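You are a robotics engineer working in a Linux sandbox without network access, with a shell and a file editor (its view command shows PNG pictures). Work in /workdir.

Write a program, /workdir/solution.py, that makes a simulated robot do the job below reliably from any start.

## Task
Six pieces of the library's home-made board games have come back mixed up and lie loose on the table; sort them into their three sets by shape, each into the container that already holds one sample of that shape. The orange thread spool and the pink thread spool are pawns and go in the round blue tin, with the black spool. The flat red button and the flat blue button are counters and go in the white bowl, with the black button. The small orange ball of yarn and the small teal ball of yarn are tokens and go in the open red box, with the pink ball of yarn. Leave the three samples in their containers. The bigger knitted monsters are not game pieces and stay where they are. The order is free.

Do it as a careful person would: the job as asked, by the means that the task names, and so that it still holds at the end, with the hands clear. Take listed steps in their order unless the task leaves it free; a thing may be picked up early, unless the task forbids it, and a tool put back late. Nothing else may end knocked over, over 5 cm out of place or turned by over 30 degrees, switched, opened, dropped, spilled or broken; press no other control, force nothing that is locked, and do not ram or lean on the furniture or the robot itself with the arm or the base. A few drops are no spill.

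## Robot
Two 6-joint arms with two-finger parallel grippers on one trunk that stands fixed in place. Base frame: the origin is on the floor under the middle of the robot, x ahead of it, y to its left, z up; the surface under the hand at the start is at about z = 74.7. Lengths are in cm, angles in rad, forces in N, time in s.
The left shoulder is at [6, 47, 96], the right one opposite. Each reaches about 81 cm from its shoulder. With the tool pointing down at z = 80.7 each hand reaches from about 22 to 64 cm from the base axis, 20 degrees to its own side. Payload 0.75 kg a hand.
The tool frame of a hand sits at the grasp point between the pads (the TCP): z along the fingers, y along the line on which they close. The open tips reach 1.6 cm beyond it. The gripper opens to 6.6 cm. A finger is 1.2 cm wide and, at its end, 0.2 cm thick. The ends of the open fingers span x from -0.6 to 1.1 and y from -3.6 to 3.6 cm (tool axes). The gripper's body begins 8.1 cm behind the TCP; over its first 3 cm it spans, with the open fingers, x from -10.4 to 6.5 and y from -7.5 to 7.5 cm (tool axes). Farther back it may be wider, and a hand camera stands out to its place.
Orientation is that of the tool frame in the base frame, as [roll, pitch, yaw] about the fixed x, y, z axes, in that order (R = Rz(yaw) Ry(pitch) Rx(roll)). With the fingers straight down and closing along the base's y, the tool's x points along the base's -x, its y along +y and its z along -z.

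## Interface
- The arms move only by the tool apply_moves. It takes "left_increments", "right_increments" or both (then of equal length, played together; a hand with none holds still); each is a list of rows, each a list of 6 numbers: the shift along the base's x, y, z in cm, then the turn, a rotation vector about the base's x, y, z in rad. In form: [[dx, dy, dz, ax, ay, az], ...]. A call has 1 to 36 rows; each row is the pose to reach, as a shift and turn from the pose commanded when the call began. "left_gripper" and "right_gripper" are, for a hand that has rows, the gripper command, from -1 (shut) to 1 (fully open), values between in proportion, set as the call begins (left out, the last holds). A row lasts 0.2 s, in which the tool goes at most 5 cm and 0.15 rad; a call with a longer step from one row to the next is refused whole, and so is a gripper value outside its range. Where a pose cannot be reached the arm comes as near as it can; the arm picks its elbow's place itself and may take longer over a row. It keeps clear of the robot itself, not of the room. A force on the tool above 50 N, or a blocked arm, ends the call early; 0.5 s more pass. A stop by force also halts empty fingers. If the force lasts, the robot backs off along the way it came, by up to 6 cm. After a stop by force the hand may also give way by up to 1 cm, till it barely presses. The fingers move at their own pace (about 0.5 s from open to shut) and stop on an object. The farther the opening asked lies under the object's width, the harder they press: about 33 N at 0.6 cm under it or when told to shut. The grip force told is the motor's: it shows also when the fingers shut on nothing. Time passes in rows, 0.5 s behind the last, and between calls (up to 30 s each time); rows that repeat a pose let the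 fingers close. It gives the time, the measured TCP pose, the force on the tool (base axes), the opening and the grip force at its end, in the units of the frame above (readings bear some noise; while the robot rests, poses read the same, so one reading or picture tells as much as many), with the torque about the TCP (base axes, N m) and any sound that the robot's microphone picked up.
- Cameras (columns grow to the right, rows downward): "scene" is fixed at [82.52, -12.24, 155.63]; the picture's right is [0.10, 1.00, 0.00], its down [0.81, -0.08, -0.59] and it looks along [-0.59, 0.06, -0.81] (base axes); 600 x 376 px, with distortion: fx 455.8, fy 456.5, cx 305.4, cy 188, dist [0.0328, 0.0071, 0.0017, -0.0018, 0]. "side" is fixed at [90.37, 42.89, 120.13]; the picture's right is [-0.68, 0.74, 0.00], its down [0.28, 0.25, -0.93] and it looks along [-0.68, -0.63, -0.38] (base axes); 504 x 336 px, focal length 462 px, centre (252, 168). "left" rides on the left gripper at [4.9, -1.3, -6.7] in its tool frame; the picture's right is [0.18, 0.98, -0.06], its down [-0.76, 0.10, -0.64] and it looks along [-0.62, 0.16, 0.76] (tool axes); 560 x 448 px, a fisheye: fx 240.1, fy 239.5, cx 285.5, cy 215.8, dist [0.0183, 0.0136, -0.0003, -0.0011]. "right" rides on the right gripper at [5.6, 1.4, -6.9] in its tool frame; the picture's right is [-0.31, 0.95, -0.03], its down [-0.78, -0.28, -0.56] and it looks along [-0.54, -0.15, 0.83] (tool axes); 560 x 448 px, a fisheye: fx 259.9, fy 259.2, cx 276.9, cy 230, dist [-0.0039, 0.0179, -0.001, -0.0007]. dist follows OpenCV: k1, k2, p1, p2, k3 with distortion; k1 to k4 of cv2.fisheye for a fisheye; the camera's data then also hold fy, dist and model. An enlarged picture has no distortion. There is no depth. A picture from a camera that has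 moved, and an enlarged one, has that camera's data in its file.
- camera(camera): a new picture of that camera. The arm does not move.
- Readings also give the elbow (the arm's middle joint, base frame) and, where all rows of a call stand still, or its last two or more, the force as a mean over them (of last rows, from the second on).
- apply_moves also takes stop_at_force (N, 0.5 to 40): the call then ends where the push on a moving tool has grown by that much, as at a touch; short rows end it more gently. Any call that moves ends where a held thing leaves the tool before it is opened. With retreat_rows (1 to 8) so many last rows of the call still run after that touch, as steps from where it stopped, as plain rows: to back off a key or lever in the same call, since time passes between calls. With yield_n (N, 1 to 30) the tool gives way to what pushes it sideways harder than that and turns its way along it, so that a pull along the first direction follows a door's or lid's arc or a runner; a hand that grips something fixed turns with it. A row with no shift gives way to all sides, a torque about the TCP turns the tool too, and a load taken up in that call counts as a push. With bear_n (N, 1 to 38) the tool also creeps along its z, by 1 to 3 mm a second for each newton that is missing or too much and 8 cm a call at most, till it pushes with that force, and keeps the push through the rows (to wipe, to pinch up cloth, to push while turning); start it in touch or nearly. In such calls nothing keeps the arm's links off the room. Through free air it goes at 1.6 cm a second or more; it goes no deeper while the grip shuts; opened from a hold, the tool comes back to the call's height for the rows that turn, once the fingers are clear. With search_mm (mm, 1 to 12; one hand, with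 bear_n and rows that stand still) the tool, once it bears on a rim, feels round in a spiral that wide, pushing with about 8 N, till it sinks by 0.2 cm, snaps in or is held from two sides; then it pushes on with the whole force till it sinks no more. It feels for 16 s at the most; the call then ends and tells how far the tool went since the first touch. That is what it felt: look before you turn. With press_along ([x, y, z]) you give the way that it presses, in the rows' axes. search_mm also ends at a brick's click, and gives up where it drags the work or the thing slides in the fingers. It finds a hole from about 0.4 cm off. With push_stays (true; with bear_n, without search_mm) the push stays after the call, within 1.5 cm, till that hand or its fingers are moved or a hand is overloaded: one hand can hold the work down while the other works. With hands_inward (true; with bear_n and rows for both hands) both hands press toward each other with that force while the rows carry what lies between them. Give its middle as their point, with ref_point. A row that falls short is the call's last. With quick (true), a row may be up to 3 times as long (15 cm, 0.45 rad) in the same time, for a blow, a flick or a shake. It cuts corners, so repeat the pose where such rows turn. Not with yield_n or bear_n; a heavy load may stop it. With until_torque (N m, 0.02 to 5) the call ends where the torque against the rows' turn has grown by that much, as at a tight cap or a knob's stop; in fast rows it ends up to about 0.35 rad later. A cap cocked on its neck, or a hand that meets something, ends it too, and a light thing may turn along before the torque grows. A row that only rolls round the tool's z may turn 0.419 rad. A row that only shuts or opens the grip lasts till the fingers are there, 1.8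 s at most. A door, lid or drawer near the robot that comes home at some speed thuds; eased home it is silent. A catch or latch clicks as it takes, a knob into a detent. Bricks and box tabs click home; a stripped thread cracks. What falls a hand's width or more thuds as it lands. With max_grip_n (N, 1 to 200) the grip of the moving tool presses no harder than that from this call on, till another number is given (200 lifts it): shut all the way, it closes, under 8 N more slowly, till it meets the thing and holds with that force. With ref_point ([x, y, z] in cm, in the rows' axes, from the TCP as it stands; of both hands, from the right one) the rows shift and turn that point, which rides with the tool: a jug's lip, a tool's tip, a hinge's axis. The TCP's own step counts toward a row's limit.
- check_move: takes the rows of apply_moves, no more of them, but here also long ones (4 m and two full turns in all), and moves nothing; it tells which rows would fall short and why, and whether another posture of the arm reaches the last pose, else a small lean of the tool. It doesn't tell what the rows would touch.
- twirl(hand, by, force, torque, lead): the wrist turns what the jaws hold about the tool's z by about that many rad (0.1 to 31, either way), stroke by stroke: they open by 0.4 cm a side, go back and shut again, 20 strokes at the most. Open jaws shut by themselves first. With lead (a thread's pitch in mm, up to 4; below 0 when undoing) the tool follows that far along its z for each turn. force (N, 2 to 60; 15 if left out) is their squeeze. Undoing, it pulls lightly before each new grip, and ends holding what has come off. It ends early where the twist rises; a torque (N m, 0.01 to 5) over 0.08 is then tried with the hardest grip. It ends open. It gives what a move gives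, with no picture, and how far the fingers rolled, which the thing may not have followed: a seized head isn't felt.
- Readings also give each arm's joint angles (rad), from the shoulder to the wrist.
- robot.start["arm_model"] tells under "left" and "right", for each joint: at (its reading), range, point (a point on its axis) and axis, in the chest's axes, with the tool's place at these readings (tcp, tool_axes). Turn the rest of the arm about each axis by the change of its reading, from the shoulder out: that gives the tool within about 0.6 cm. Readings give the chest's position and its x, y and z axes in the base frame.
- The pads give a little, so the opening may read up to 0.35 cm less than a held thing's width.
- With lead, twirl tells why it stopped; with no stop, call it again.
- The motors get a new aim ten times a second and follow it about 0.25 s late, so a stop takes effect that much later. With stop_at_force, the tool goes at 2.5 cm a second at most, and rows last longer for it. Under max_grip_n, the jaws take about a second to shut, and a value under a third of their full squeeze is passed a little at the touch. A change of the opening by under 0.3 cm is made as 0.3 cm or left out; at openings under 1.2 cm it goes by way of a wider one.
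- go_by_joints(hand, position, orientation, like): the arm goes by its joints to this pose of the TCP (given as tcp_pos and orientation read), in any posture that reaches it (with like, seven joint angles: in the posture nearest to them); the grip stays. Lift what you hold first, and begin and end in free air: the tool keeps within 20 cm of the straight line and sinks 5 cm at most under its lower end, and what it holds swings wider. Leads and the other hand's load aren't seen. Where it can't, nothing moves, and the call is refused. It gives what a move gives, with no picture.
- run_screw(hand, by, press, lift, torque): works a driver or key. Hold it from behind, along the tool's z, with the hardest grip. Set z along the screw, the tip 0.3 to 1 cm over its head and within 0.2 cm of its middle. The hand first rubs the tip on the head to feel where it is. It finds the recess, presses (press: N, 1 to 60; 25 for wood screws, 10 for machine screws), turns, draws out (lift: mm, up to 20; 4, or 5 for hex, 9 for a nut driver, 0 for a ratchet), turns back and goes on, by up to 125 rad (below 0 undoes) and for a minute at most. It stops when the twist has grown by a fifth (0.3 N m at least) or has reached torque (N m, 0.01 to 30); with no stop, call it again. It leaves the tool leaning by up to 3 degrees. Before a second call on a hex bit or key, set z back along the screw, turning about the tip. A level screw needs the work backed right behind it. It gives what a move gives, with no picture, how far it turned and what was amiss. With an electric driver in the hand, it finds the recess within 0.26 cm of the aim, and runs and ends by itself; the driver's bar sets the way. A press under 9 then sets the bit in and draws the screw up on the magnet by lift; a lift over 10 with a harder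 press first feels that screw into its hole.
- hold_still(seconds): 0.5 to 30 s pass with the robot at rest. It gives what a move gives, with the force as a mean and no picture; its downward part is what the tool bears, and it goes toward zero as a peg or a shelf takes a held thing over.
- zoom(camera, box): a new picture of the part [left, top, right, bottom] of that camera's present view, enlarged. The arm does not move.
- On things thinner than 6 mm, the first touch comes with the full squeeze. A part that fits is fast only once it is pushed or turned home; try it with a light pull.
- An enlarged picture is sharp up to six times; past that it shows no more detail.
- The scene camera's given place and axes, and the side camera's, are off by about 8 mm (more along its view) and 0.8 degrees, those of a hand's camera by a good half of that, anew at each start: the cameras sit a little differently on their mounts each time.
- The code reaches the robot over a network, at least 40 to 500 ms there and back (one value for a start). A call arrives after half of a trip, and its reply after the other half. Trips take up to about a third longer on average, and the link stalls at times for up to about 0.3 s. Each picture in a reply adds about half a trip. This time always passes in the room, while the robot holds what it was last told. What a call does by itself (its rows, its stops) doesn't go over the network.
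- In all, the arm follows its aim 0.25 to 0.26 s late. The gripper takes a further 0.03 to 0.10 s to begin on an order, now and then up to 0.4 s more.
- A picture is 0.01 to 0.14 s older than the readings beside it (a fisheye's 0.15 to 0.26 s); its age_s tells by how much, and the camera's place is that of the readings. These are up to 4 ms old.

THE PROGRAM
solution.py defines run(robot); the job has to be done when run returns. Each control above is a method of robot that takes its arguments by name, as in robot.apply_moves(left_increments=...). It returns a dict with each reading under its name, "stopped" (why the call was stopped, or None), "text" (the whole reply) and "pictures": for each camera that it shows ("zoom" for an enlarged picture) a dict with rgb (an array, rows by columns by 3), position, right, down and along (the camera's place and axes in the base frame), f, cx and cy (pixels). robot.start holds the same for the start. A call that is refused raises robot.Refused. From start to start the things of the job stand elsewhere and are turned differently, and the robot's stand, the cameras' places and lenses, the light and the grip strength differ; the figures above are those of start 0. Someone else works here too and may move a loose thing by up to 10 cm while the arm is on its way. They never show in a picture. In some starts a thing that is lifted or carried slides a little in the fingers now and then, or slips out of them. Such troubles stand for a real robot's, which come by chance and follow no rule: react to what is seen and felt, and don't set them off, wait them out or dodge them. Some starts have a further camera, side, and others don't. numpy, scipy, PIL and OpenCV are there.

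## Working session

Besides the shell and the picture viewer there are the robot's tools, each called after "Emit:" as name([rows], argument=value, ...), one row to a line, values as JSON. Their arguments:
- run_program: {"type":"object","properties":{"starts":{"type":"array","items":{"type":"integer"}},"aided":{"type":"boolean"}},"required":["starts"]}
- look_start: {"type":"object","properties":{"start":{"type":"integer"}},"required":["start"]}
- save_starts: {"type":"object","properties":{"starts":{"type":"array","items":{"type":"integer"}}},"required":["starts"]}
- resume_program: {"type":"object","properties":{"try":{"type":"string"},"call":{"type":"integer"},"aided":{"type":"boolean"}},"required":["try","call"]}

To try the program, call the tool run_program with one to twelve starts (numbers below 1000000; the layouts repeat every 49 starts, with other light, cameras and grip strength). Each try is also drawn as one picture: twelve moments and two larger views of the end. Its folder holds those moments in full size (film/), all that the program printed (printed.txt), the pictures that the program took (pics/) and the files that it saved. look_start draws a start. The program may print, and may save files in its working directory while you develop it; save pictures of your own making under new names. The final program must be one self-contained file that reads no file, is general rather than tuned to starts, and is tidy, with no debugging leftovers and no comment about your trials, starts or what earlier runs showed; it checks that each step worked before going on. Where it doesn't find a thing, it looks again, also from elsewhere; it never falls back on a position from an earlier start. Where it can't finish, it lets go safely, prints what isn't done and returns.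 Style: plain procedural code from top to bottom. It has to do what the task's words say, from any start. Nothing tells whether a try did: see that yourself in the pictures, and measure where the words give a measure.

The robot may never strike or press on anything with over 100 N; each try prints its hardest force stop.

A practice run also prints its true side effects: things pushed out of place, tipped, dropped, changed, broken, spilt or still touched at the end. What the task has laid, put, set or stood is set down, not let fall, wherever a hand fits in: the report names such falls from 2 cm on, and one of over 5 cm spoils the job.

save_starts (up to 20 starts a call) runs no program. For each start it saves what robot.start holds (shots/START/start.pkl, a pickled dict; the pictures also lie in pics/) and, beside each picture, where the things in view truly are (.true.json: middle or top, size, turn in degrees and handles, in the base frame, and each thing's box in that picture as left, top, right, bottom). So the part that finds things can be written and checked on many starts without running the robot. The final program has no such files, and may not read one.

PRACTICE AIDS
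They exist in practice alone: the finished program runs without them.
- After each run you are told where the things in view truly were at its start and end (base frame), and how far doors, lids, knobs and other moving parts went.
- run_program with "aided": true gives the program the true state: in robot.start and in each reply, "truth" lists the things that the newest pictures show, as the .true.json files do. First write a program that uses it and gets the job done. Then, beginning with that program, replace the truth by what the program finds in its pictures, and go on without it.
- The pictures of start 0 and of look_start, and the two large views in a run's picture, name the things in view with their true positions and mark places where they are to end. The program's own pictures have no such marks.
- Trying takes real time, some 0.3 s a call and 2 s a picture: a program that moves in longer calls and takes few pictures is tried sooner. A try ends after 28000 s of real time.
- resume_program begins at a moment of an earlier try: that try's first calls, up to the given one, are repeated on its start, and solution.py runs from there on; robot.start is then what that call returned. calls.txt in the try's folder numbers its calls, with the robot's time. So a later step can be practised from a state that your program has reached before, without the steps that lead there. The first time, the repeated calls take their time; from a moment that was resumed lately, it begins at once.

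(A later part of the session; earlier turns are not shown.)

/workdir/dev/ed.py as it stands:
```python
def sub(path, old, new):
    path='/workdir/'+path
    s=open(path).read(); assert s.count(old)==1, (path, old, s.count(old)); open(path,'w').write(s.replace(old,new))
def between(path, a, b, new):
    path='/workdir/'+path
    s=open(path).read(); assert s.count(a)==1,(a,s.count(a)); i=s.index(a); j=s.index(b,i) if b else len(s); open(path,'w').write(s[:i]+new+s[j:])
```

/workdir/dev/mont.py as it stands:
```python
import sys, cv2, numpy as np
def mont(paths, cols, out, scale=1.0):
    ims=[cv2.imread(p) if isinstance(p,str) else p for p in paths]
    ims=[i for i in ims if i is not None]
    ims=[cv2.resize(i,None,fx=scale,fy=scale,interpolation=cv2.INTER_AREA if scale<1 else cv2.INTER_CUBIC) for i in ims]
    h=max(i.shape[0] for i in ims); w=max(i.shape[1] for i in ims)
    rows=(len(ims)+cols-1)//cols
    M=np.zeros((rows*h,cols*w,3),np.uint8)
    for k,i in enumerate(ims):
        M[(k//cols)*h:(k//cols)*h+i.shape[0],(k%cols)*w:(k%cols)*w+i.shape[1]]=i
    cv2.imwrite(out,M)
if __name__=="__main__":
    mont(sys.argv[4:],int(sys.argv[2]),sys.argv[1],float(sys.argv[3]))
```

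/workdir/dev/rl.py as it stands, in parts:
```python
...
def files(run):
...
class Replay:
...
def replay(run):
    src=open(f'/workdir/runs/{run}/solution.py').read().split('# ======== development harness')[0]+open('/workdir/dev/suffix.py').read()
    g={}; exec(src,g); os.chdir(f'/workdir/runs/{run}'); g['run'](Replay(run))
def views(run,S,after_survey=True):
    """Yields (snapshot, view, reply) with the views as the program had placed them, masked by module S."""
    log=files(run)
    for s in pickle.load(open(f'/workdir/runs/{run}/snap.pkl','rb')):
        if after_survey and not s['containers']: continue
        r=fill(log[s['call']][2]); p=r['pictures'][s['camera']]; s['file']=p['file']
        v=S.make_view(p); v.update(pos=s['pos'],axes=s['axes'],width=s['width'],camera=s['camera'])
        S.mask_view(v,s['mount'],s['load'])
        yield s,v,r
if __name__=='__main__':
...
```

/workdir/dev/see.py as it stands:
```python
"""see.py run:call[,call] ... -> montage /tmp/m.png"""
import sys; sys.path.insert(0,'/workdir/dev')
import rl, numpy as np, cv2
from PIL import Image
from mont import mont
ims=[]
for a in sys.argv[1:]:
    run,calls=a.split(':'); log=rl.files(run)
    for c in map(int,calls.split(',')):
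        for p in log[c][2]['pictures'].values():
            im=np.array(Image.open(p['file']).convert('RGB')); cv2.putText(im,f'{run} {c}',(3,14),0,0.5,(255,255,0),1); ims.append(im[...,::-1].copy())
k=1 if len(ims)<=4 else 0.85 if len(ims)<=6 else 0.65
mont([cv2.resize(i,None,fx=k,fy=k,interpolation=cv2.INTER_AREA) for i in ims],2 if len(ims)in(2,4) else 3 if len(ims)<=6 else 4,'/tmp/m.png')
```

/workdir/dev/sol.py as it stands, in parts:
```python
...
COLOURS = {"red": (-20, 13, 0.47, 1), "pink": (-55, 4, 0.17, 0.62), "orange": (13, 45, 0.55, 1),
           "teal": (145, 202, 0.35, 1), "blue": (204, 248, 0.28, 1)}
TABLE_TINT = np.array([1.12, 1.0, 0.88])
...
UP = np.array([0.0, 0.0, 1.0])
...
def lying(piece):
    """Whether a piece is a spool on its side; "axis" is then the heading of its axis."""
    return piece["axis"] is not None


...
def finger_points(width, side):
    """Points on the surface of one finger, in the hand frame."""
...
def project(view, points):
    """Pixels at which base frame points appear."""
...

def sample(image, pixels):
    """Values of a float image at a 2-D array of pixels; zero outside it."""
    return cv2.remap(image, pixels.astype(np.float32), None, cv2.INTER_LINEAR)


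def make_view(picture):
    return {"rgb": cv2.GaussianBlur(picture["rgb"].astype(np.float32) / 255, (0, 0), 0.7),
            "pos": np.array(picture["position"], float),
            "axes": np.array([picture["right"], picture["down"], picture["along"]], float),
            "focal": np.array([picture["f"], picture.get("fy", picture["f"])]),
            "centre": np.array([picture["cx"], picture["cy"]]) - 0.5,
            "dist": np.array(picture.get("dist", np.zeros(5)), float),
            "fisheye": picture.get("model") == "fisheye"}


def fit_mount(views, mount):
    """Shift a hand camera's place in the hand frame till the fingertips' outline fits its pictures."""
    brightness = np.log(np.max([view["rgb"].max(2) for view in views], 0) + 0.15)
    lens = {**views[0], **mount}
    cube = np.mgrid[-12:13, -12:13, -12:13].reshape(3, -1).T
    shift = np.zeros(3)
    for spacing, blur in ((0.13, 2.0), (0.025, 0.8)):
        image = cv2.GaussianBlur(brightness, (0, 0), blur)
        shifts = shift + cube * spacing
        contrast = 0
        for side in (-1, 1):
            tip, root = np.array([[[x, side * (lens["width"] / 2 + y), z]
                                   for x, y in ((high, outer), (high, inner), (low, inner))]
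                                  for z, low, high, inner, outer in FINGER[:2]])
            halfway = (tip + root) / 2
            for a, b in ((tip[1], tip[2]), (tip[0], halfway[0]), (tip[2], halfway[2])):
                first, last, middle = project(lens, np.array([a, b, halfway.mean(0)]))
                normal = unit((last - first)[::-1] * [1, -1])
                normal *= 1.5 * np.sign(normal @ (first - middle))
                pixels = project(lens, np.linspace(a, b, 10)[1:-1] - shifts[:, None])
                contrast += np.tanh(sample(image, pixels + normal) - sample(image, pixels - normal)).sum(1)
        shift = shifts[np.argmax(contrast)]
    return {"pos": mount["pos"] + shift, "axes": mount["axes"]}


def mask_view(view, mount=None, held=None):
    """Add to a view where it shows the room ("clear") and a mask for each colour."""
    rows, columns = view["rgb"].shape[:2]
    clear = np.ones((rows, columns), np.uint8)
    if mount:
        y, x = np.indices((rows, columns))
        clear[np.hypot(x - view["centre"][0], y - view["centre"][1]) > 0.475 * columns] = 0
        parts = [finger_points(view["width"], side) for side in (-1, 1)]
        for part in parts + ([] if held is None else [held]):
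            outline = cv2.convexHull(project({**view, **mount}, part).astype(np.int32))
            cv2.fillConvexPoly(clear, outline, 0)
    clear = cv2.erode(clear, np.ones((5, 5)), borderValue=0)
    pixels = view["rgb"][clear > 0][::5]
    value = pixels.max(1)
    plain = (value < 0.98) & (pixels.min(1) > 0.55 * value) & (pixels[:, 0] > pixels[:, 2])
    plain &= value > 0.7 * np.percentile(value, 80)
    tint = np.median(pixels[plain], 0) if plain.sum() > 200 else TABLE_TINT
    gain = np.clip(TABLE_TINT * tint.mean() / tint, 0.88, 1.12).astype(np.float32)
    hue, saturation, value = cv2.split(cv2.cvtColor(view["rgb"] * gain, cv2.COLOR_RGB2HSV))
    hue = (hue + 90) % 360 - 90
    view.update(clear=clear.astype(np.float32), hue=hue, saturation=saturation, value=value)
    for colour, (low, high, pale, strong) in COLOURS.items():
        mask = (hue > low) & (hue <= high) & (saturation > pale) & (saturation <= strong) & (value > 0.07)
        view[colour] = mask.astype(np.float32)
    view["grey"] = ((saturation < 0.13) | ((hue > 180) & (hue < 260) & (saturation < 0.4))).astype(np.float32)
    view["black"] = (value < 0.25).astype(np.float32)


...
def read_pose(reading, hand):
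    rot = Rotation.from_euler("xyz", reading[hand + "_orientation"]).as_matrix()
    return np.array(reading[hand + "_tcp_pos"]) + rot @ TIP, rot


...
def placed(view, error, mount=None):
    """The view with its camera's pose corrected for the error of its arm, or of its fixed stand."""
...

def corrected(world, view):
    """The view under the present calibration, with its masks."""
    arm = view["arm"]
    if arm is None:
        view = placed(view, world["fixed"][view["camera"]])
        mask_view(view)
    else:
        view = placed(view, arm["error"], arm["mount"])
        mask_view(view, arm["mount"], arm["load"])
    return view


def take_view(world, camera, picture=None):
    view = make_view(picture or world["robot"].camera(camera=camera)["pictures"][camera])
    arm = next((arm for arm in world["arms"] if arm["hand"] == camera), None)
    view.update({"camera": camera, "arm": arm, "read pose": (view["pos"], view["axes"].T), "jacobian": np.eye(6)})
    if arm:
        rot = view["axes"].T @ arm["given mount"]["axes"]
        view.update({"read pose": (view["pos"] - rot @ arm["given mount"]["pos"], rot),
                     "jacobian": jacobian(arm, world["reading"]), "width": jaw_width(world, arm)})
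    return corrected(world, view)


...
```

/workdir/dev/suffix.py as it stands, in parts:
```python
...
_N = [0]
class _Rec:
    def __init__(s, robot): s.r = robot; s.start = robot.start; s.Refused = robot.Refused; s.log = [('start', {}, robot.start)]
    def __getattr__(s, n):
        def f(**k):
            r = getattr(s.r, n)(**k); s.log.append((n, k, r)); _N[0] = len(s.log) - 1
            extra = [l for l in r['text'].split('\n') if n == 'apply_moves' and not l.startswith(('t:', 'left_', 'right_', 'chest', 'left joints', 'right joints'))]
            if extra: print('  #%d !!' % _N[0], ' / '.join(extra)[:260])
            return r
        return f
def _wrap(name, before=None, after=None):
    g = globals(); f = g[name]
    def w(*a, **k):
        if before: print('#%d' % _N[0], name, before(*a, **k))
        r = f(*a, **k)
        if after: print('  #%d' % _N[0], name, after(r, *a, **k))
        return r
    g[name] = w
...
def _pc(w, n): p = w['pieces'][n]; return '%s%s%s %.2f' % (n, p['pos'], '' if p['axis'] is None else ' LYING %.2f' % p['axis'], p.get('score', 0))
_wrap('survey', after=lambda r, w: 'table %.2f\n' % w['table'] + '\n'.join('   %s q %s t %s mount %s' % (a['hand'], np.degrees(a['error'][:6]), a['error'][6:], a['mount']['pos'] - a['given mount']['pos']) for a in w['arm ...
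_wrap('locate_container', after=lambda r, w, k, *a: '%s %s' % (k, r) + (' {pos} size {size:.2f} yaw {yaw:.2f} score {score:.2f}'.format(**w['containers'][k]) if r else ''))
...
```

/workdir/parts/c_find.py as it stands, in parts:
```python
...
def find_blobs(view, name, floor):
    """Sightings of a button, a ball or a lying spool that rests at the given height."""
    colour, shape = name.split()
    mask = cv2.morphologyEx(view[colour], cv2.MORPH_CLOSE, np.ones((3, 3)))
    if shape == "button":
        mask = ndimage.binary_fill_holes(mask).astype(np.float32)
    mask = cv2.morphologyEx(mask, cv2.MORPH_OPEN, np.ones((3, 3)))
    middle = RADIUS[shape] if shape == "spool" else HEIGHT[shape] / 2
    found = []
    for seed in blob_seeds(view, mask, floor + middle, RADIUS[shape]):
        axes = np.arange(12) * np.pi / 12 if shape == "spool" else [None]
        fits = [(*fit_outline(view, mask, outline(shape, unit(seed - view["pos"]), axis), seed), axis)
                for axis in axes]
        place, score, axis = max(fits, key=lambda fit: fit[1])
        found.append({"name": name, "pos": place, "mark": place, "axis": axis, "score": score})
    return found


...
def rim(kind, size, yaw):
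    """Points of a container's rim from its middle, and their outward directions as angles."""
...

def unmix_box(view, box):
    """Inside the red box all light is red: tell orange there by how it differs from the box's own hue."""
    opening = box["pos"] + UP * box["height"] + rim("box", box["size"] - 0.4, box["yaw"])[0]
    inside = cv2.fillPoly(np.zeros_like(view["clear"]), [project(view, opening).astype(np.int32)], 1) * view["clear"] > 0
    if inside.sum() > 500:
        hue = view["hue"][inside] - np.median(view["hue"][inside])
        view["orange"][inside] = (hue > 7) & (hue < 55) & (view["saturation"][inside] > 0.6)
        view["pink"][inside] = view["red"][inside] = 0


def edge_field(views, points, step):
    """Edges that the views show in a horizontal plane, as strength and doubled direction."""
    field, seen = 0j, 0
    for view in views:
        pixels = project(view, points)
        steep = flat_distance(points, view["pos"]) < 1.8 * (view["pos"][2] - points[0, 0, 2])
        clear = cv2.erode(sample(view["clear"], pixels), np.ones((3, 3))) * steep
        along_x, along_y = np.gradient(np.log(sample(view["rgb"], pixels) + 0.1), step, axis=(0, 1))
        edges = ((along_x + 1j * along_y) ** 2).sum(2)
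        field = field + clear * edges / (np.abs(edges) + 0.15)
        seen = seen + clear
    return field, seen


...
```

```bash
cd /workdir && python - <<'EOF'
import sys; sys.path.insert(0,'dev')
from ed import *
between('parts/b_cam.py','def sample(','def fit_mount(','''def sample(image, pixels):
    """Values of an image at a 2-D array of pixels; zero outside it."""
    return cv2.remap(np.asarray(image, np.float32), pixels.astype(np.float32), None, cv2.INTER_LINEAR)


def colour_masks(rgb):
    """Hue, saturation and value of a picture, balanced on the table top, and a mask for each colour."""
    pixels = rgb.reshape(-1, 3)[::5]
    value = pixels.max(1)
    plain = (value < 0.98) & (pixels.min(1) > 0.55 * value) & (pixels[:, 0] > pixels[:, 2])
    plain &= value > 0.7 * np.percentile(value, 85)
    tint = np.median(pixels[plain], 0) if plain.sum() > 200 else TABLE_TINT
    gain = np.clip(TABLE_TINT * tint.mean() / tint, 0.88, 1.12).astype(np.float32)
    hue, saturation, value = cv2.split(cv2.cvtColor(rgb * gain, cv2.COLOR_RGB2HSV))
    hue = (hue + 90) % 360 - 90
    masks = {colour: (hue > low) & (hue <= high) & (saturation > pale) & (saturation <= strong) & (value > 0.07)
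             for colour, (low, high, pale, strong) in COLOURS.items()}
    return {**masks, "grey": (saturation < 0.13) | ((hue > 180) & (hue < 260) & (saturation < 0.4)),
            "black": value < 0.25, "hue": hue, "saturation": saturation, "value": value}


def make_view(picture):
    """A picture with its camera and its colour masks; "clear" tells where it shows the room."""
    rgb = cv2.GaussianBlur(picture["rgb"].astype(np.float32) / 255, (0, 0), 0.7)
    return {**colour_masks(rgb), "rgb": rgb, "clear": np.pad(np.ones(np.subtract(rgb.shape[:2], 4), bool), 2),
            "pos": np.array(picture["position"], float),
            "axes": np.array([picture["right"], picture["down"], picture["along"]], float),
            "focal": np.array([picture["f"], picture.get("fy", picture["f"])]),
            "centre": np.array([picture["cx"], picture["cy"]]) - 0.5,
            "dist": np.array(picture.get("dist", np.zeros(5)), float),
            "fisheye": picture.get("model") == "fisheye"}


''')
between('parts/b_cam.py','def mask_view(',None,'''def covered(view, points):
    """Mask of the pixels within the outline of some points."""
    outline = cv2.convexHull(project(view, points).astype(np.int32))
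    return cv2.fillConvexPoly(np.zeros(view["clear"].shape, np.uint8), outline, 1) > 0


def past_the_hand(view, mount, load):
    """Mask of where a hand's camera sees past the fingers and their load."""
    y, x = np.indices(view["clear"].shape)
    clear = np.hypot(x - view["centre"][0], y - view["centre"][1]) < 0.475 * x.shape[1]
    for part in [finger_points(view["width"], side) for side in (-1, 1)] + ([] if load is None else [load]):
        clear &= ~covered({**view, **mount}, part)
    return ndimage.binary_erosion(clear, iterations=2)


''')
between('parts/e_look.py','def corrected(','def take_view(','''def corrected(world, view):
    """The view under the present calibration."""
    arm = view["arm"]
    if arm is None:
        return placed(view, world["fixed"][view["camera"]])
    return {**placed(view, arm["error"], arm["mount"]), "clear": past_the_hand(view, arm["mount"], arm["load"])}


''')
between('parts/c_find.py','def unmix_box(','def edge_field(','''def unmix_box(view, box):
    """The light inside the red box is red: tell colours there by how they differ from the box's own."""
    opening = box["pos"] + UP * box["height"] + rim("box", box["size"] - 0.4, box["yaw"])[0]
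    inside = covered(view, opening) & view["clear"]
    if inside.sum() > 500:
        hue = view["hue"][inside] - np.median(view["hue"][inside])
        view["orange"][inside] = (hue > 7) & (hue < 55) & (view["saturation"][inside] > 0.6)
        view["teal"][inside] = (hue > 60) & (hue < 230)
        view["pink"][inside] = view["red"][inside] = False


''')
sub('parts/c_find.py','mask = cv2.morphologyEx(view[colour], cv2.MORPH_CLOSE','mask = cv2.morphologyEx(view[colour].astype(np.float32), cv2.MORPH_CLOSE')
sub('dev/rl.py',"        S.mask_view(v,s['mount'],s['load'])\n","        if s['mount']: v['clear']=S.past_the_hand(v,s['mount'],s['load'])\n")
sub('dev/suffix.py',"""            r = getattr(s.r, n)(**k); s.log""","""            r = _slip(s.r, k) if n == 'apply_moves' and _TRICK else None
            r = r or getattr(s.r, n)(**k); s.log""")
sub('dev/suffix.py',"s.log.append((n, k, r))","s.log.append((n, k, {**r, 'pictures': {c: {**p, 'rgb': None} for c, p in r.get('pictures', {}).items()}}))")
sub('dev/suffix.py',"class _Rec:","""_TRICK = ''
_W = []; _SLIPPED = set()
def _slip(robot, k):
    if not _W or not _W[0]['held'] or _W[0]['held'] in _SLIPPED or _W[0]['held'].split()[1] not in _TRICK: return None
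    w = _W[0]; key = [x for x in k if x.endswith('increments')][0]; hand = key.split('_')[0]; rows = np.array(k[key])
    rng = np.random.default_rng(int(w['reading'][hand + '_tcp_pos'][0] * 1000))
    if len(rows) < 5 or not rows.any(): return None
    _SLIPPED.add(w['held']); i = int(rng.integers(0, max(1, int(len(rows) * 0.55))))
    robot.apply_moves(**{key: rows[:i + 1].tolist()})
    on = np.append(rows[i + 1, :3] - rows[i, :3], [0, 0, 0])
    if 'spool' in w['held']:
        t = np.append([0, 0, 0], read_pose(w['reading'], hand)[1][:, 1] * 0.14)
        robot.apply_moves(**{key: [(t * j).tolist() for j in (1, 2, 3, 4)]})
    robot.apply_moves(**{key: [(on * j).tolist() for j in (0.3, 0.6, 1)], hand + '_gripper': 0.2})
    r = robot.apply_moves(**{key: [(-t * j).tolist() for j in (1, 2, 3, 4, 4, 4)] if 'spool' in w['held'] else [[0] * 6] * 6, hand + '_gripper': -1})
    print('  FORCED SLIP', w['held'], 'row', i, 'of', len(rows), r[hand + '_tcp_pos'])
    return {**r, 'stopped': 'slip'}
class _Rec:""")
sub('dev/suffix.py',"_wrap('survey', after","_wrap('survey', before=lambda w: _W.append(w), after")
EOF
cat > dev/build.sh <<'EOF'
cd /workdir; cat parts/*.py > dev/sol.py; cat dev/sol.py dev/suffix.py | sed "s/^_TRICK = ''/_TRICK = '$2'/" > dev/soldev.py
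if [ "$1" = clean ]; then cp dev/sol.py solution.py; elif [ "$1" = dev ]; then cp dev/soldev.py solution.py; fi
EOF
sh dev/build.sh dev "spool ball button"
cat > dev/t_survey.py <<'EOF'
"""Replay only the survey of logged runs with the present code."""
import sys,resource,io,contextlib,time; sys.path.insert(0,'/workdir/dev')
import rl, sol as S, numpy as np
np.set_printoptions(precision=2,suppress=True,linewidth=220)
class Done(Exception): pass
N={'spool':'thread spool','ball':'yarn oddment','button':'button','box':'gift box','tin':'biscuit tin','bowl':'bead bowl'}
real=S.survey
def survey(w):
    real(w); raise Done(w)
S.survey=survey
def world(run):
    r=rl.Replay(run)
    try: S.run(r)
    except Done as d: return d.args[0],r
if __name__=='__main__':
  for run in sys.argv[1:]:
    t=time.process_time(); w,r=world(run)
    T=[t for _,_,x in r.log[:r.i+1] for t in x.get('truth',[])]
    def err(n,p): return min((p-np.array(t['centre']) for t in T if t['name']==N[n]),key=lambda e:np.linalg.norm(e[:2]))
    E={n:err(n.split()[1],p['pos']) for n,p in w['pieces'].items() if n in S.PIECES}; off=np.median(list(E.values()),0)
    print(run,'n',len(E),'lying',sum(S.lying(p) for p in w['pieces'].values()),'off',off,'max %.2f'%max(np.linalg.norm((e-off)[:2]) for e in E.values()),'cont',np.array([np.linalg.norm((err(k,c['pos'])-off)[:2]) for k,c in w['containers'].items()]),'%.0fs %.0fMB'%(time.process_time()-t,resource.getrusage(0).ru_maxrss/1e3))
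EOF
python dev/t_survey.py 008_start8 009_start{11,17}
```

```text
008_start8 n 6 lying 0 off [ 0.16 -0.17 -0.09] max 0.10 cont [0.11 0.15 0.15] 22s 325MB
009_start11 n 6 lying 0 off [ 0.22 -0.08  0.17] max 0.22 cont [0.25 0.19 0.32] 14s 325MB
start picture differs side
009_start17 n 6 lying 0 off [0.46 0.07 0.15] max 0.09 cont [0.03 0.15 0.38] 24s 337MB
```

Emit:
run_program(starts=[49,50,62,65], aided=true)

```text
start 49: the program ran to its end; ended at 656 s after 350 calls; force stops 0; side effects: none; picture: runs/010_start49/film.png
truly, at the start (base frame, cm): thread spool middle [35.0, 6.1, 76.7], turned -78.0 degrees; biscuit tin middle [52.0, 9.4, 78.2], turned -95.0 degrees; thread spool middle [35.8, -24.6, 76.7], turned 43.0 degrees; button middle [38.3, -15.9, 74.8], turned -57.0 degrees; bead bowl middle [52.5, -8.7, 76.8], turned -95.0 degrees; button middle [35.4, 0.8, 74.8], turned 48.0 degrees; yarn oddment middle [34.9, -6.5, 76.1]; gift box middle [49.1, -25.5, 79.4], turned -95.0 degrees; yarn oddment middle [43.7, -6.2, 76.1]; thread spool middle [52.0, 9.4, 77.0], turned -95.0 degrees; yarn oddment middle [49.1, -25.5, 76.3]; button middle [52.5, -8.7, 75.6], turned -95.0 degrees; row counter button middle [63.4, 15.4, 77.1], slid to -0.0 (shut 0.0, open 0.4); eyeless monster topper middle [55.2, -39.0, 76.2], turned -140.0 degrees; row counter middle [64.4, 15.7, 75.8], turned -71.0 degrees
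truly, at the end (base frame, cm): thread spool middle [1.4, 17.6, 6.0], turned -88.0 degrees; biscuit tin middle [52.0, 9.4, 78.2], turned -95.0 degrees; thread spool middle [55.2, 6.2, 77.0], turned 80.0 degrees; button middle [52.8, -8.6, 76.0], turned -136.0 degrees; bead bowl middle [52.5, -8.7, 76.8], turned -95.0 degrees; button middle [53.0, -8.6, 76.3], turned 46.0 degrees; yarn oddment middle [52.3, -25.8, 76.3]; gift box middle [49.1, -25.5, 79.4], turned -95.0 degrees; yarn oddment middle [49.1, -21.6, 76.3]; eyeless monster topper middle [55.2, -39.0, 76.2], turned -140.0 degrees; yarn oddment middle [49.1, -25.5, 76.3]; knitted square middle [59.1, -52.8, 75.0], its own corners [[55.6, -47.2, 75.1], [55.4, -57.2, 74.9], [62.3, -58.3, 74.9], [62.4, -48.3, 75.0]], 100% lying open; knitted eye middle [56.8, -62.6, 76.1], turned -95.0 degrees; knitted eye middle [56.4, -66.7, 76.0], turned -45.0 degrees; knitted eye middle [60.5, -62.9, 76.1], turned 55.0 degrees; eye tray middle [58.3, -66.9, 75.3], turned -95.0 degrees
truly, parts that move: row counter button slides from 0 (shut) to 4 (open) mm: -0 at the start, -0 to -0 on the way, -0 at the end; knitting mill crank turns from 0 (shut) to 360 (open) degrees: 0 at the start, 0 to 0 on the way, 0 at the end; needle ring turns from 0 (shut) to 360 (open) degrees: 0 at the start, 0 to 0 on the way, 0 at the end; counter reset button slides from 0 (shut) to 4 (open) mm: -0 at the start, -0 to -0 on the way, -0 at the end

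start 50: the program ran to its end; ended at 480 s after 314 calls; force stops 0; side effects: none; picture: runs/010_start50/film.png
truly, at the start (base frame, cm): thread spool middle [36.7, 25.4, 77.3], turned 99.0 degrees; biscuit tin middle [51.2, 19.1, 78.3], turned -94.0 degrees; thread spool middle [33.6, -3.2, 77.3], turned 176.0 degrees; button middle [35.7, 0.8, 75.3], turned 25.0 degrees; bead bowl middle [51.9, 1.0, 77.3], turned -94.0 degrees; button middle [43.3, 8.0, 75.3], turned 105.0 degrees; yarn oddment middle [34.6, -10.0, 76.6]; gift box middle [48.7, -15.8, 79.8], turned -94.0 degrees; yarn oddment middle [36.6, 11.0, 76.6]; yarn oddment middle [48.7, -15.8, 76.8]; button middle [51.9, 1.0, 76.1], turned -94.0 degrees; three-eyed monster topper middle [60.5, -15.5, 77.2], turned -112.0 degrees; thread spool middle [51.2, 19.1, 77.6], turned -94.0 degrees; eyeless monster topper middle [59.8, -28.4, 76.7], turned -157.0 degrees
truly, at the end (base frame, cm): thread spool middle [54.8, 17.0, 77.6], turned 73.0 degrees; biscuit tin middle [51.3, 19.1, 78.3], turned -94.0 degrees; thread spool middle [52.3, 22.5, 76.9], turned -4.0 degrees; button middle [52.0, 1.0, 76.5], turned 35.0 degrees; bead bowl middle [51.9, 1.0, 77.3], turned -94.0 degrees; button middle [51.7, 1.2, 76.8], turned 96.0 degrees; yarn oddment middle [52.4, -16.0, 76.8]; gift box middle [48.7, -15.8, 79.8], turned -94.0 degrees; yarn oddment middle [48.5, -12.5, 76.8]; counter reset button middle [64.5, 52.6, 91.5], slid to -0.0 (shut 0.0, open 0.4); knitted eye middle [56.5, -53.0, 76.6], turned -94.0 degrees; knitted eye middle [56.2, -57.0, 76.6], turned -44.0 degrees; knitted eye middle [55.9, -61.0, 76.6], turned 6.0 degrees; knitted square middle [58.8, -43.1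, 75.5], its own corners [[55.3, -37.5, 75.6], [55.3, -47.5, 75.4], [62.1, -48.6, 75.4], [62.2, -38.6, 75.4]], 100% lying open; eye tray middle [58.2, -57.1, 75.9], turned -94.0 degrees; knitted eye middle [60.5, -53.3, 76.5], turned 56.0 degrees
truly, parts that move: counter reset button slides from 0 (shut) to 4 (open) mm: -0 at the start, -0 to -0 on the way, -0 at the end; knitting mill crank turns from 0 (shut) to 360 (open) degrees: 0 at the start, 0 to 0 on the way, 0 at the end; needle ring turns from 0 (shut) to 360 (open) degrees: 0 at the start, 0 to 0 on the way, 0 at the end; row counter button slides from 0 (shut) to 4 (open) mm: -0 at the start, -0 to -0 on the way, -0 at the end

start 62: the program ran to its end; ended at 564 s after 378 calls; force stops 0; side effects: none; picture: runs/010_start62/film.png
truly, at the start (base frame, cm): thread spool middle [37.9, 30.4, 76.7], turned 56.0 degrees; biscuit tin middle [49.6, 21.7, 77.9], turned -86.0 degrees; thread spool middle [36.4, 2.3, 76.7], turned 34.0 degrees; button middle [42.6, -22.9, 74.8], turned 145.0 degrees; bead bowl middle [52.8, 3.9, 76.8], turned -86.0 degrees; button middle [34.0, 7.3, 74.8], turned -166.0 degrees; yarn oddment middle [41.7, -3.9, 76.0]; gift box middle [51.9, -13.2, 79.5], turned -86.0 degrees; yarn oddment middle [38.1, 15.6, 76.0]; thread spool middle [49.6, 21.7, 77.0], turned -86.0 degrees; yarn oddment middle [51.9, -13.2, 76.2]; button middle [52.8, 3.9, 75.5], turned -86.0 degrees; row counter button middle [65.9, 30.1, 77.0], slid to -0.0 (shut 0.0, open 0.4); knitting mill crank middle [66.4, 48.0, 91.4], turned to 0.0 degrees (shut 0.0, open 360.0); counter reset button middle [58.2, 56.7, 90.9], slid to -0.0 (shut 0.0, open 0.4); three-eyed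 monster topper middle [66.9, -18.7, 76.7], turned -23.0 degrees
truly, at the end (base frame, cm): thread spool middle [53.3, 19.7, 77.0], turned 88.0 degrees; biscuit tin middle [49.6, 21.7, 77.9], turned -86.0 degrees; thread spool middle [50.2, 24.8, 76.4], turned 163.0 degrees; button middle [53.0, 3.8, 76.3], turned -119.0 degrees; bead bowl middle [52.8, 3.9, 76.8], turned -86.0 degrees; button middle [53.3, 3.5, 75.9], turned -123.0 degrees; yarn oddment middle [55.9, -13.1, 76.2]; gift box middle [51.9, -13.2, 79.5], turned -86.0 degrees; yarn oddment middle [51.7, -9.8, 76.3]; knitting mill crank middle [66.4, 48.0, 91.4], turned to 0.0 degrees (shut 0.0, open 360.0); needle ring middle [65.7, 59.3, 89.7], turned to 0.0 degrees (shut 0.0, open 360.0); thread spool middle [49.1, 20.2, 77.0], turned -86.0 degrees; rubber stamp middle [61.2, -65.0, 78.5], turned 52.0 degrees; knitted eye middle [65.0, -53.0, 76.1], turned -64.0 degrees; knitted square middle [65.7, -38.8, 74.9], its own corners [[61.4, -33.8, 75.0], [62.7, -43.7, 74.9], [69.7, -43.8, 74.9], [68.3, -33.9, 74.9]], 100% lying open; knitted eye middle [66.7, -56.5, 76.0], turned -14.0 degrees
truly, parts that move: row counter button slides from 0 (shut) to 4 (open) mm: -0 at the start, -0 to -0 on the way, -0 at the end; knitting mill crank turns from 0 (shut) to 360 (open) degrees: 0 at the start, 0 to 0 on the way, 0 at the end; counter reset button slides from 0 (shut) to 4 (open) mm: -0 at the start, -0 to -0 on the way, -0 at the end; needle ring turns from 0 (shut) to 360 (open) degrees: 0 at the start, 0 to 0 on the way, 0 at the end

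start 65: the program ran to its end; ended at 688 s after 436 calls; force stops 0; side effects: thread spool on the floor; picture: runs/010_start65/film.png
truly, at the start (base frame, cm): thread spool middle [29.8, 25.3, 76.3], turned 159.0 degrees; biscuit tin middle [44.6, 23.7, 77.6], turned -84.0 degrees; thread spool middle [34.9, -0.3, 76.3], turned 132.0 degrees; button middle [31.3, -15.6, 74.5], turned 160.0 degrees; bead bowl middle [48.5, 6.1, 76.5], turned -84.0 degrees; button middle [28.7, 9.4, 74.5], turned 94.0 degrees; yarn oddment middle [38.1, -6.6, 75.8]; gift box middle [48.3, -11.1, 79.2], turned -84.0 degrees; yarn oddment middle [37.6, 9.5, 75.8]; yarn oddment middle [48.3, -11.1, 76.0]; thread spool middle [44.6, 23.7, 76.6], turned -84.0 degrees; button middle [48.5, 6.1, 75.3], turned -84.0 degrees; eyeless monster topper middle [59.1, -22.6, 75.9], turned -68.0 degrees
truly, at the end (base frame, cm): thread spool middle [31.5, 18.8, 0.7], turned 83.0 degrees; biscuit tin middle [44.6, 23.8, 77.6], turned -84.0 degrees; thread spool middle [38.5, 16.6, 75.7], turned 59.0 degrees; button middle [48.2, 5.6, 76.0], turned 145.0 degrees; bead bowl middle [48.5, 6.0, 76.5], turned -84.0 degrees; button middle [48.7, 6.1, 75.6], turned 107.0 degrees; yarn oddment middle [50.7, -10.6, 76.0]; gift box middle [47.1, -11.1, 79.2], turned -84.0 degrees; yarn oddment middle [47.0, -14.4, 76.0]; counter reset button middle [51.8, 59.1, 90.6], slid to -0.0 (shut 0.0, open 0.4); knitting mill crank middle [60.4, 50.7, 91.1], turned to 0.0 degrees (shut 0.0, open 360.0); needle ring middle [59.2, 62.0, 89.5], turned to 0.0 degrees (shut 0.0, open 360.0); knitted eye middle [54.4, -48.9, 75.8], turned -57.0 degrees; knitted eye middle [56.7, -52.5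, 75.7], turned -7.0 degrees; knitted eye middle [57.8, -46.8, 75.8], turned 93.0 degrees; thread spool middle [44.6, 23.7, 76.6], turned -84.0 degrees
truly, parts that move: counter reset button slides from 0 (shut) to 4 (open) mm: -0 at the start, -0 to -0 on the way, -0 at the end; knitting mill crank turns from 0 (shut) to 360 (open) degrees: 0 at the start, 0 to 0 on the way, 0 at the end; needle ring turns from 0 (shut) to 360 (open) degrees: 0 at the start, 0 to 0 on the way, 0 at the end; row counter button slides from 0 (shut) to 4 (open) mm: -0 at the start, -0 to -0 on the way, -0 at the end
```

```bash
cd /workdir; grep -v "settle True\|has_moved False.* 0\.[56][0-9] \|^   release\|^  *$" runs/010_start65/printed.txt | cut -c1-150 | awk '/transfer.*button/{exit} {print}' | tail -n +8
```

```text
   blue button[28.68  9.26 74.3 ] 0.91; orange ball[37.91 -6.79 75.58] 1.00; teal ball[37.53  9.28 75.58] 1.00; red button[ 31.07 -15.74  74.3 ] 0.87;
#44 transfer t=63 left orange spool[29.87 25.2  76.15] 0.99 -> tin
   grasp [30.19 25.21 76.56] yaw 0.03 lean 0.48 w 5.3 gap 3.00
  #47 note_pieces orange spool[29.93 25.12 76.08] 0.98
  #50 note_pieces orange spool[29.98 25.12 76.13] 0.96
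  #54 pick True width 2.45 at [30.27 25.   76.47]
  FORCED SLIP orange spool row 3 of 11 [35.25, 24.59, 88.29]
  #56 !! heard: thud, thud
The orange spool slipped from the fingers; looking for it.
#57 search_piece orange spool [35.4  24.14 86.61]
  #60 note_pieces False
  #63 note_pieces False
  #66 note_pieces False
  #69 note_pieces False
  #72 note_pieces False
  #75 note_pieces False
  #78 note_pieces False
  #81 note_pieces False
  #84 note_pieces False
  #87 note_pieces False
  #90 note_pieces False
  #95 note_pieces False
  #98 has_moved False orange spool [ 63.02 -16.94  75.58] 0.74 2.0943951023931953
  #98 note_pieces False
  #101 has_moved False blue button [ 59.92 -21.33  74.3 ] 0.77 None
  #101 has_moved False orange spool [ 63.19 -16.2   75.58] 0.70 0.7853981633974483
  #101 note_pieces False
  #101 search_piece False
#101 transfer t=165 left pink spool[34.99 -0.55 76.03] 0.95 -> tin
   grasp [35.12 -0.76 76.27] yaw -1.02 lean 0.36 w 5.3 gap 3.00
  #106 note_pieces pink spool[34.79 -0.64 76.08] 0.96
  #109 note_pieces pink spool[34.82 -0.59 76.03] 1.00
  #111 pick True width 2.40 at [34.9  -0.81 76.35]
  FORCED SLIP pink spool row 6 of 15 [41.12, 9.33, 87.56]
The pink spool slipped from the fingers; looking for it.
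#114 search_piece pink spool [41.19  8.63 86.13]
  #118 has_moved True teal ball [34.51  9.51 75.58] 1.00 None
  #118 has_moved False pink spool [38.53 16.28 75.58] 0.74 2.6179938779914944
  #118 note_pieces False
  #121 has_moved True pink spool [38.44 16.33 75.58] 0.76 2.356194490192345
  #121 note_pieces pink spool[38.44 16.33 75.58] LYING 2.36 0.76
  #121 search_piece True
#121 transfer t=200 right orange ball[37.88 -6.83 75.58] 0.98 -> box
   grasp [38.06 -6.83 74.85] yaw 0.01 lean 0.24 w 5.6 gap 1.94
  #126 note_pieces orange ball[37.96 -6.73 75.58] 0.90
  #129 note_pieces orange ball[37.95 -6.77 75.58] 0.87
  #131 pick True width 1.55 at [38.17 -6.75 74.81]
  FORCED SLIP orange ball row 0 of 7 [37.54, -7.03, 78.56]
  #137 locate_container box True [ 48.3  -11.34  74.13] size 6.54 yaw 0.10 score 0.54
  #143 set_down True [ 51.37 -11.03  76.53] yaw 0.10 lean 0.12 w 3.9 gap 1.09 drop 1.5
  #145 note_pieces orange ball[ 50.45 -10.79  75.78] 0.83
#145 transfer t=246 right teal ball[34.48  9.52 75.58] 0.99 -> box
   grasp [34.68  9.69 74.87] yaw 0.72 lean 0.36 w 5.6 gap 2.95
  #148 note_pieces teal ball[34.62  9.7  75.58] 0.98
  #150 note_pieces teal ball[34.67  9.69 75.58] 0.97
  #154 pick True width 1.45 at [34.97  9.73 74.69]
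  FORCED SLIP teal ball row 2 of 26 [35.66, 8.62, 81.38]
The teal ball slipped from the fingers; looking for it.
#157 search_piece teal ball [36.05  8.42 79.4 ]
  #163 has_moved True teal ball [35.09  9.11 75.58] 1.00 None
  #163 note_pieces teal ball[35.09  9.11 75.58] 1.00
  #163 search_piece True
#163 transfer t=285 right teal ball[35.09  9.11 75.58] 1.00 -> box
   grasp [35.29  9.28 74.87] yaw 0.71 lean 0.36 w 5.6 gap 3.00
  #168 note_pieces teal ball[35.16  9.24 75.58] 0.97
  #170 note_pieces teal ball[35.16  9.26 75.58] 0.98
  #174 pick True width 1.57 at [34.99  9.65 74.48]
  #178 locate_container box True [ 46.95 -11.34  74.13] size 6.54 yaw 0.10 score 0.53
  #181 locate_container box True [ 46.95 -11.34  74.13] size 6.54 yaw 0.10 score 0.58
  #190 set_down True [ 47.26 -14.41  76.53] yaw -1.47 lean 0.12 w 3.9 gap 1.04 drop 1.5
  #192 note_pieces teal ball[ 46.79 -14.75  75.78] 0.98
```

```bash
cd /workdir && cat > dev/calls.py <<'EOF'
import sys; sys.path.insert(0,'/workdir/dev')
import rl, numpy as np
np.set_printoptions(precision=2,suppress=True,linewidth=220)
log=rl.files(sys.argv[1]); names=sys.argv[4:]
for i in range(int(sys.argv[2]),int(sys.argv[3])+1):
    n,k,r=log[i]
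    if n=='apply_moves':
        h=[x for x in k if x.endswith('increments')][0].split('_')[0]; rows=np.array(k[h+'_increments'])
        print(i,h[0],len(rows),rows[-1][:3],'->',r[h+'_tcp_pos'],r[h+'_orientation'],'w',r[h+'_width'],r[h+'_force'],r['stopped'] or '',[t['centre'] for t in r.get('truth',[]) if t['name'] in names])
    else: print(i,n,[t['centre'] for t in r.get('truth',[]) if t['name'] in names])
EOF
python dev/calls.py 010_start65 134 146 "gift box"; head -7 runs/010_start65/printed.txt | cut -c1-150; python dev/see.py 010_start65:137,145,118,121; python - <<'EOF'
import pickle
s=pickle.load(open('/workdir/runs/010_start65/snap.pkl','rb'))
print([x['mount']['pos'] for x in s if x['call']==137])
EOF
grep -v "settle True\|has_moved False.* 0\.[56][0-9] \|^   release\|^  *$" runs/010_start65/printed.txt | cut -c1-150 | tail -28
```

```text
134 r 6 [ 0.   0.  11.1] -> [37.81, -6.79, 89.44] [3.131, 0.206, 3.128] w 0.65 [-1.0, -3.0, -9.4]  [[48.3, -11.1, 79.2]]
135 r 7 [13.46 -3.85  0.65] -> [51.53, -10.23, 91.75] [3.07, 0.125, -3.061] w 0.65 [-23.2, -19.5, -5.4]  [[48.3, -11.1, 79.2]]
136 r 4 [-0.01 -0.33 -3.5 ] -> [51.61, -10.44, 88.64] [3.086, 0.131, -3.04] w 0.65 [-0.1, -0.4, 3.1]  [[48.3, -11.1, 79.2]]
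137 camera [[48.3, -11.1, 79.2]]
138 r 2 [-0.09 -0.13 -1.  ] -> [51.54, -10.63, 87.8] [3.093, 0.127, -3.044] w 0.65 [7.3, 5.9, 6.2]  [[48.3, -11.1, 79.2]]
139 r 4 [-0.02  0.05 -4.25] -> [51.53, -10.64, 83.82] [3.096, 0.126, -3.052] w 0.65 [6.7, 4.6, 5.9]  [[48.3, -11.1, 79.2]]
140 r 5 [ 0.    0.05 -5.35] -> [51.45, -10.54, 78.5] [3.096, 0.127, -3.052] w 0.65 [5.8, 4.3, 5.7]  [[47.3, -11.1, 79.2]]
141 r 4 [0. 0. 0.] -> [51.35, -10.58, 78.27] [3.102, 0.126, -3.053] w 3.85 [7.2, 6.1, 4.2]  [[47.1, -11.1, 79.2]]
142 r 5 [ 0.2  -0.04  3.2 ] -> [50.88, -10.98, 78.88] [3.124, 0.091, -3.049] w 3.85 [-7.3, -5.8, -6.4]  [[47.1, -11.1, 79.2]]
143 r 10 [ 0.66  0.38 11.23] -> [51.86, -10.44, 89.59] [3.098, 0.115, -3.054] w 3.85 [-4.9, -3.5, -9.2]  [[47.1, -11.1, 79.2]]
144 r 4 [0. 0. 0.] -> [51.97, -10.52, 89.66] [3.098, 0.117, -3.054] w 6.6 [-5.9, -4.3, -9.1]  [[47.1, -11.1, 79.2]]
145 camera [[47.1, -11.1, 79.2]]
146 r 11 [-17.47  20.51  -4.38] -> [34.91, 9.67, 87.75] [3.08, 0.41, -2.437] w 5.47 [-12.1, -25.0, 0.1]  [[47.1, -11.1, 79.2]]
#0 survey None
  #44 locate_container box True [ 48.3  -11.34  74.13] size 6.54 yaw 0.10 score 0.80
  #44 locate_container tin True [44.7  23.56 74.13] size 7.46 yaw 0.00 score 0.77
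  #44 locate_container bowl True [48.7   5.86 74.13] size 5.16 yaw 0.00 score 0.70
  #44 survey table 74.13
   right q [ 0.33  0.36 -0.49 -2.09  1.83  0.58] t [ 0.14  0.14 -0.14] mount [ 0.42  0.13 -0.17]
   left q [-0.16 -0.11 -0.16  1.76 -0.98 -1.53] t [-0.18 -0.03 -0.1 ] mount [-0.14  0.53 -0.2 ]
[array([ 5.20228737,  1.02646468, -8.31710378])]
  FORCED SLIP blue button row 4 of 12 [38.3, 7.67, 83.14]
The blue button slipped from the fingers; looking for it.
#357 search_piece blue button [37.97  7.22 81.6 ]
  #361 has_moved True blue button [36.67  7.91 74.3 ] 0.79 None
  #361 note_pieces blue button[36.67  7.91 74.3 ] 0.79
  #361 search_piece True
#361 transfer t=608 left blue button[36.67  7.91 74.3 ] 0.79 -> bowl
   grasp [36.67  7.91 74.2 ] yaw -0.91 lean 0.00 w 4.6 gap 2.45
  #364 note_pieces blue button[36.67  7.9  74.3 ] 0.96
  #367 note_pieces blue button[36.69  7.9  74.3 ] 0.99
  #369 note_pieces blue button[36.67  7.88 74.3 ] 0.99
  #374 touch_down True h 0.15 F [-7.4, 9.2, 7.5]
  #375 pick True width 2.05 at [36.68  8.07 74.28]
  #379 locate_container bowl True [48.55  5.76 74.13] size 5.16 yaw 0.00 score 0.55
  #385 set_down True [48.56  5.75 75.73] yaw -0.79 lean 0.12 w 3.2 gap 1.25 drop 0.3
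  #387 note_pieces blue button[48.74  5.63 75.05] 1.00
#387 transfer t=638 right red button[ 30.65 -15.58  74.3 ] 0.87 -> bowl
   grasp [ 30.65 -15.58  74.2 ] yaw 1.03 lean 0.00 w 4.6 gap 2.23
  #392 note_pieces red button[ 30.66 -15.56  74.3 ] 1.00
  #395 note_pieces red button[ 30.68 -15.56  74.3 ] 1.00
  #397 note_pieces red button[ 30.67 -15.56  74.3 ] 1.00
  #404 touch_down True h 0.08 F [-3.7, -4.2, 5.8]
  #405 pick True width 2.05 at [ 30.78 -15.39  74.22]
  #409 locate_container bowl True [48.55  5.86 74.13] size 5.16 yaw 0.00 score 0.50
  #418 set_down True [48.58  5.89 76.44] yaw 0.79 lean 0.48 w 3.2 gap 0.83 drop 0.3
  #420 note_pieces red button[48.63  5.77 75.05] 0.98
Not sorted: orange spool, pink spool.
cpu 51
```

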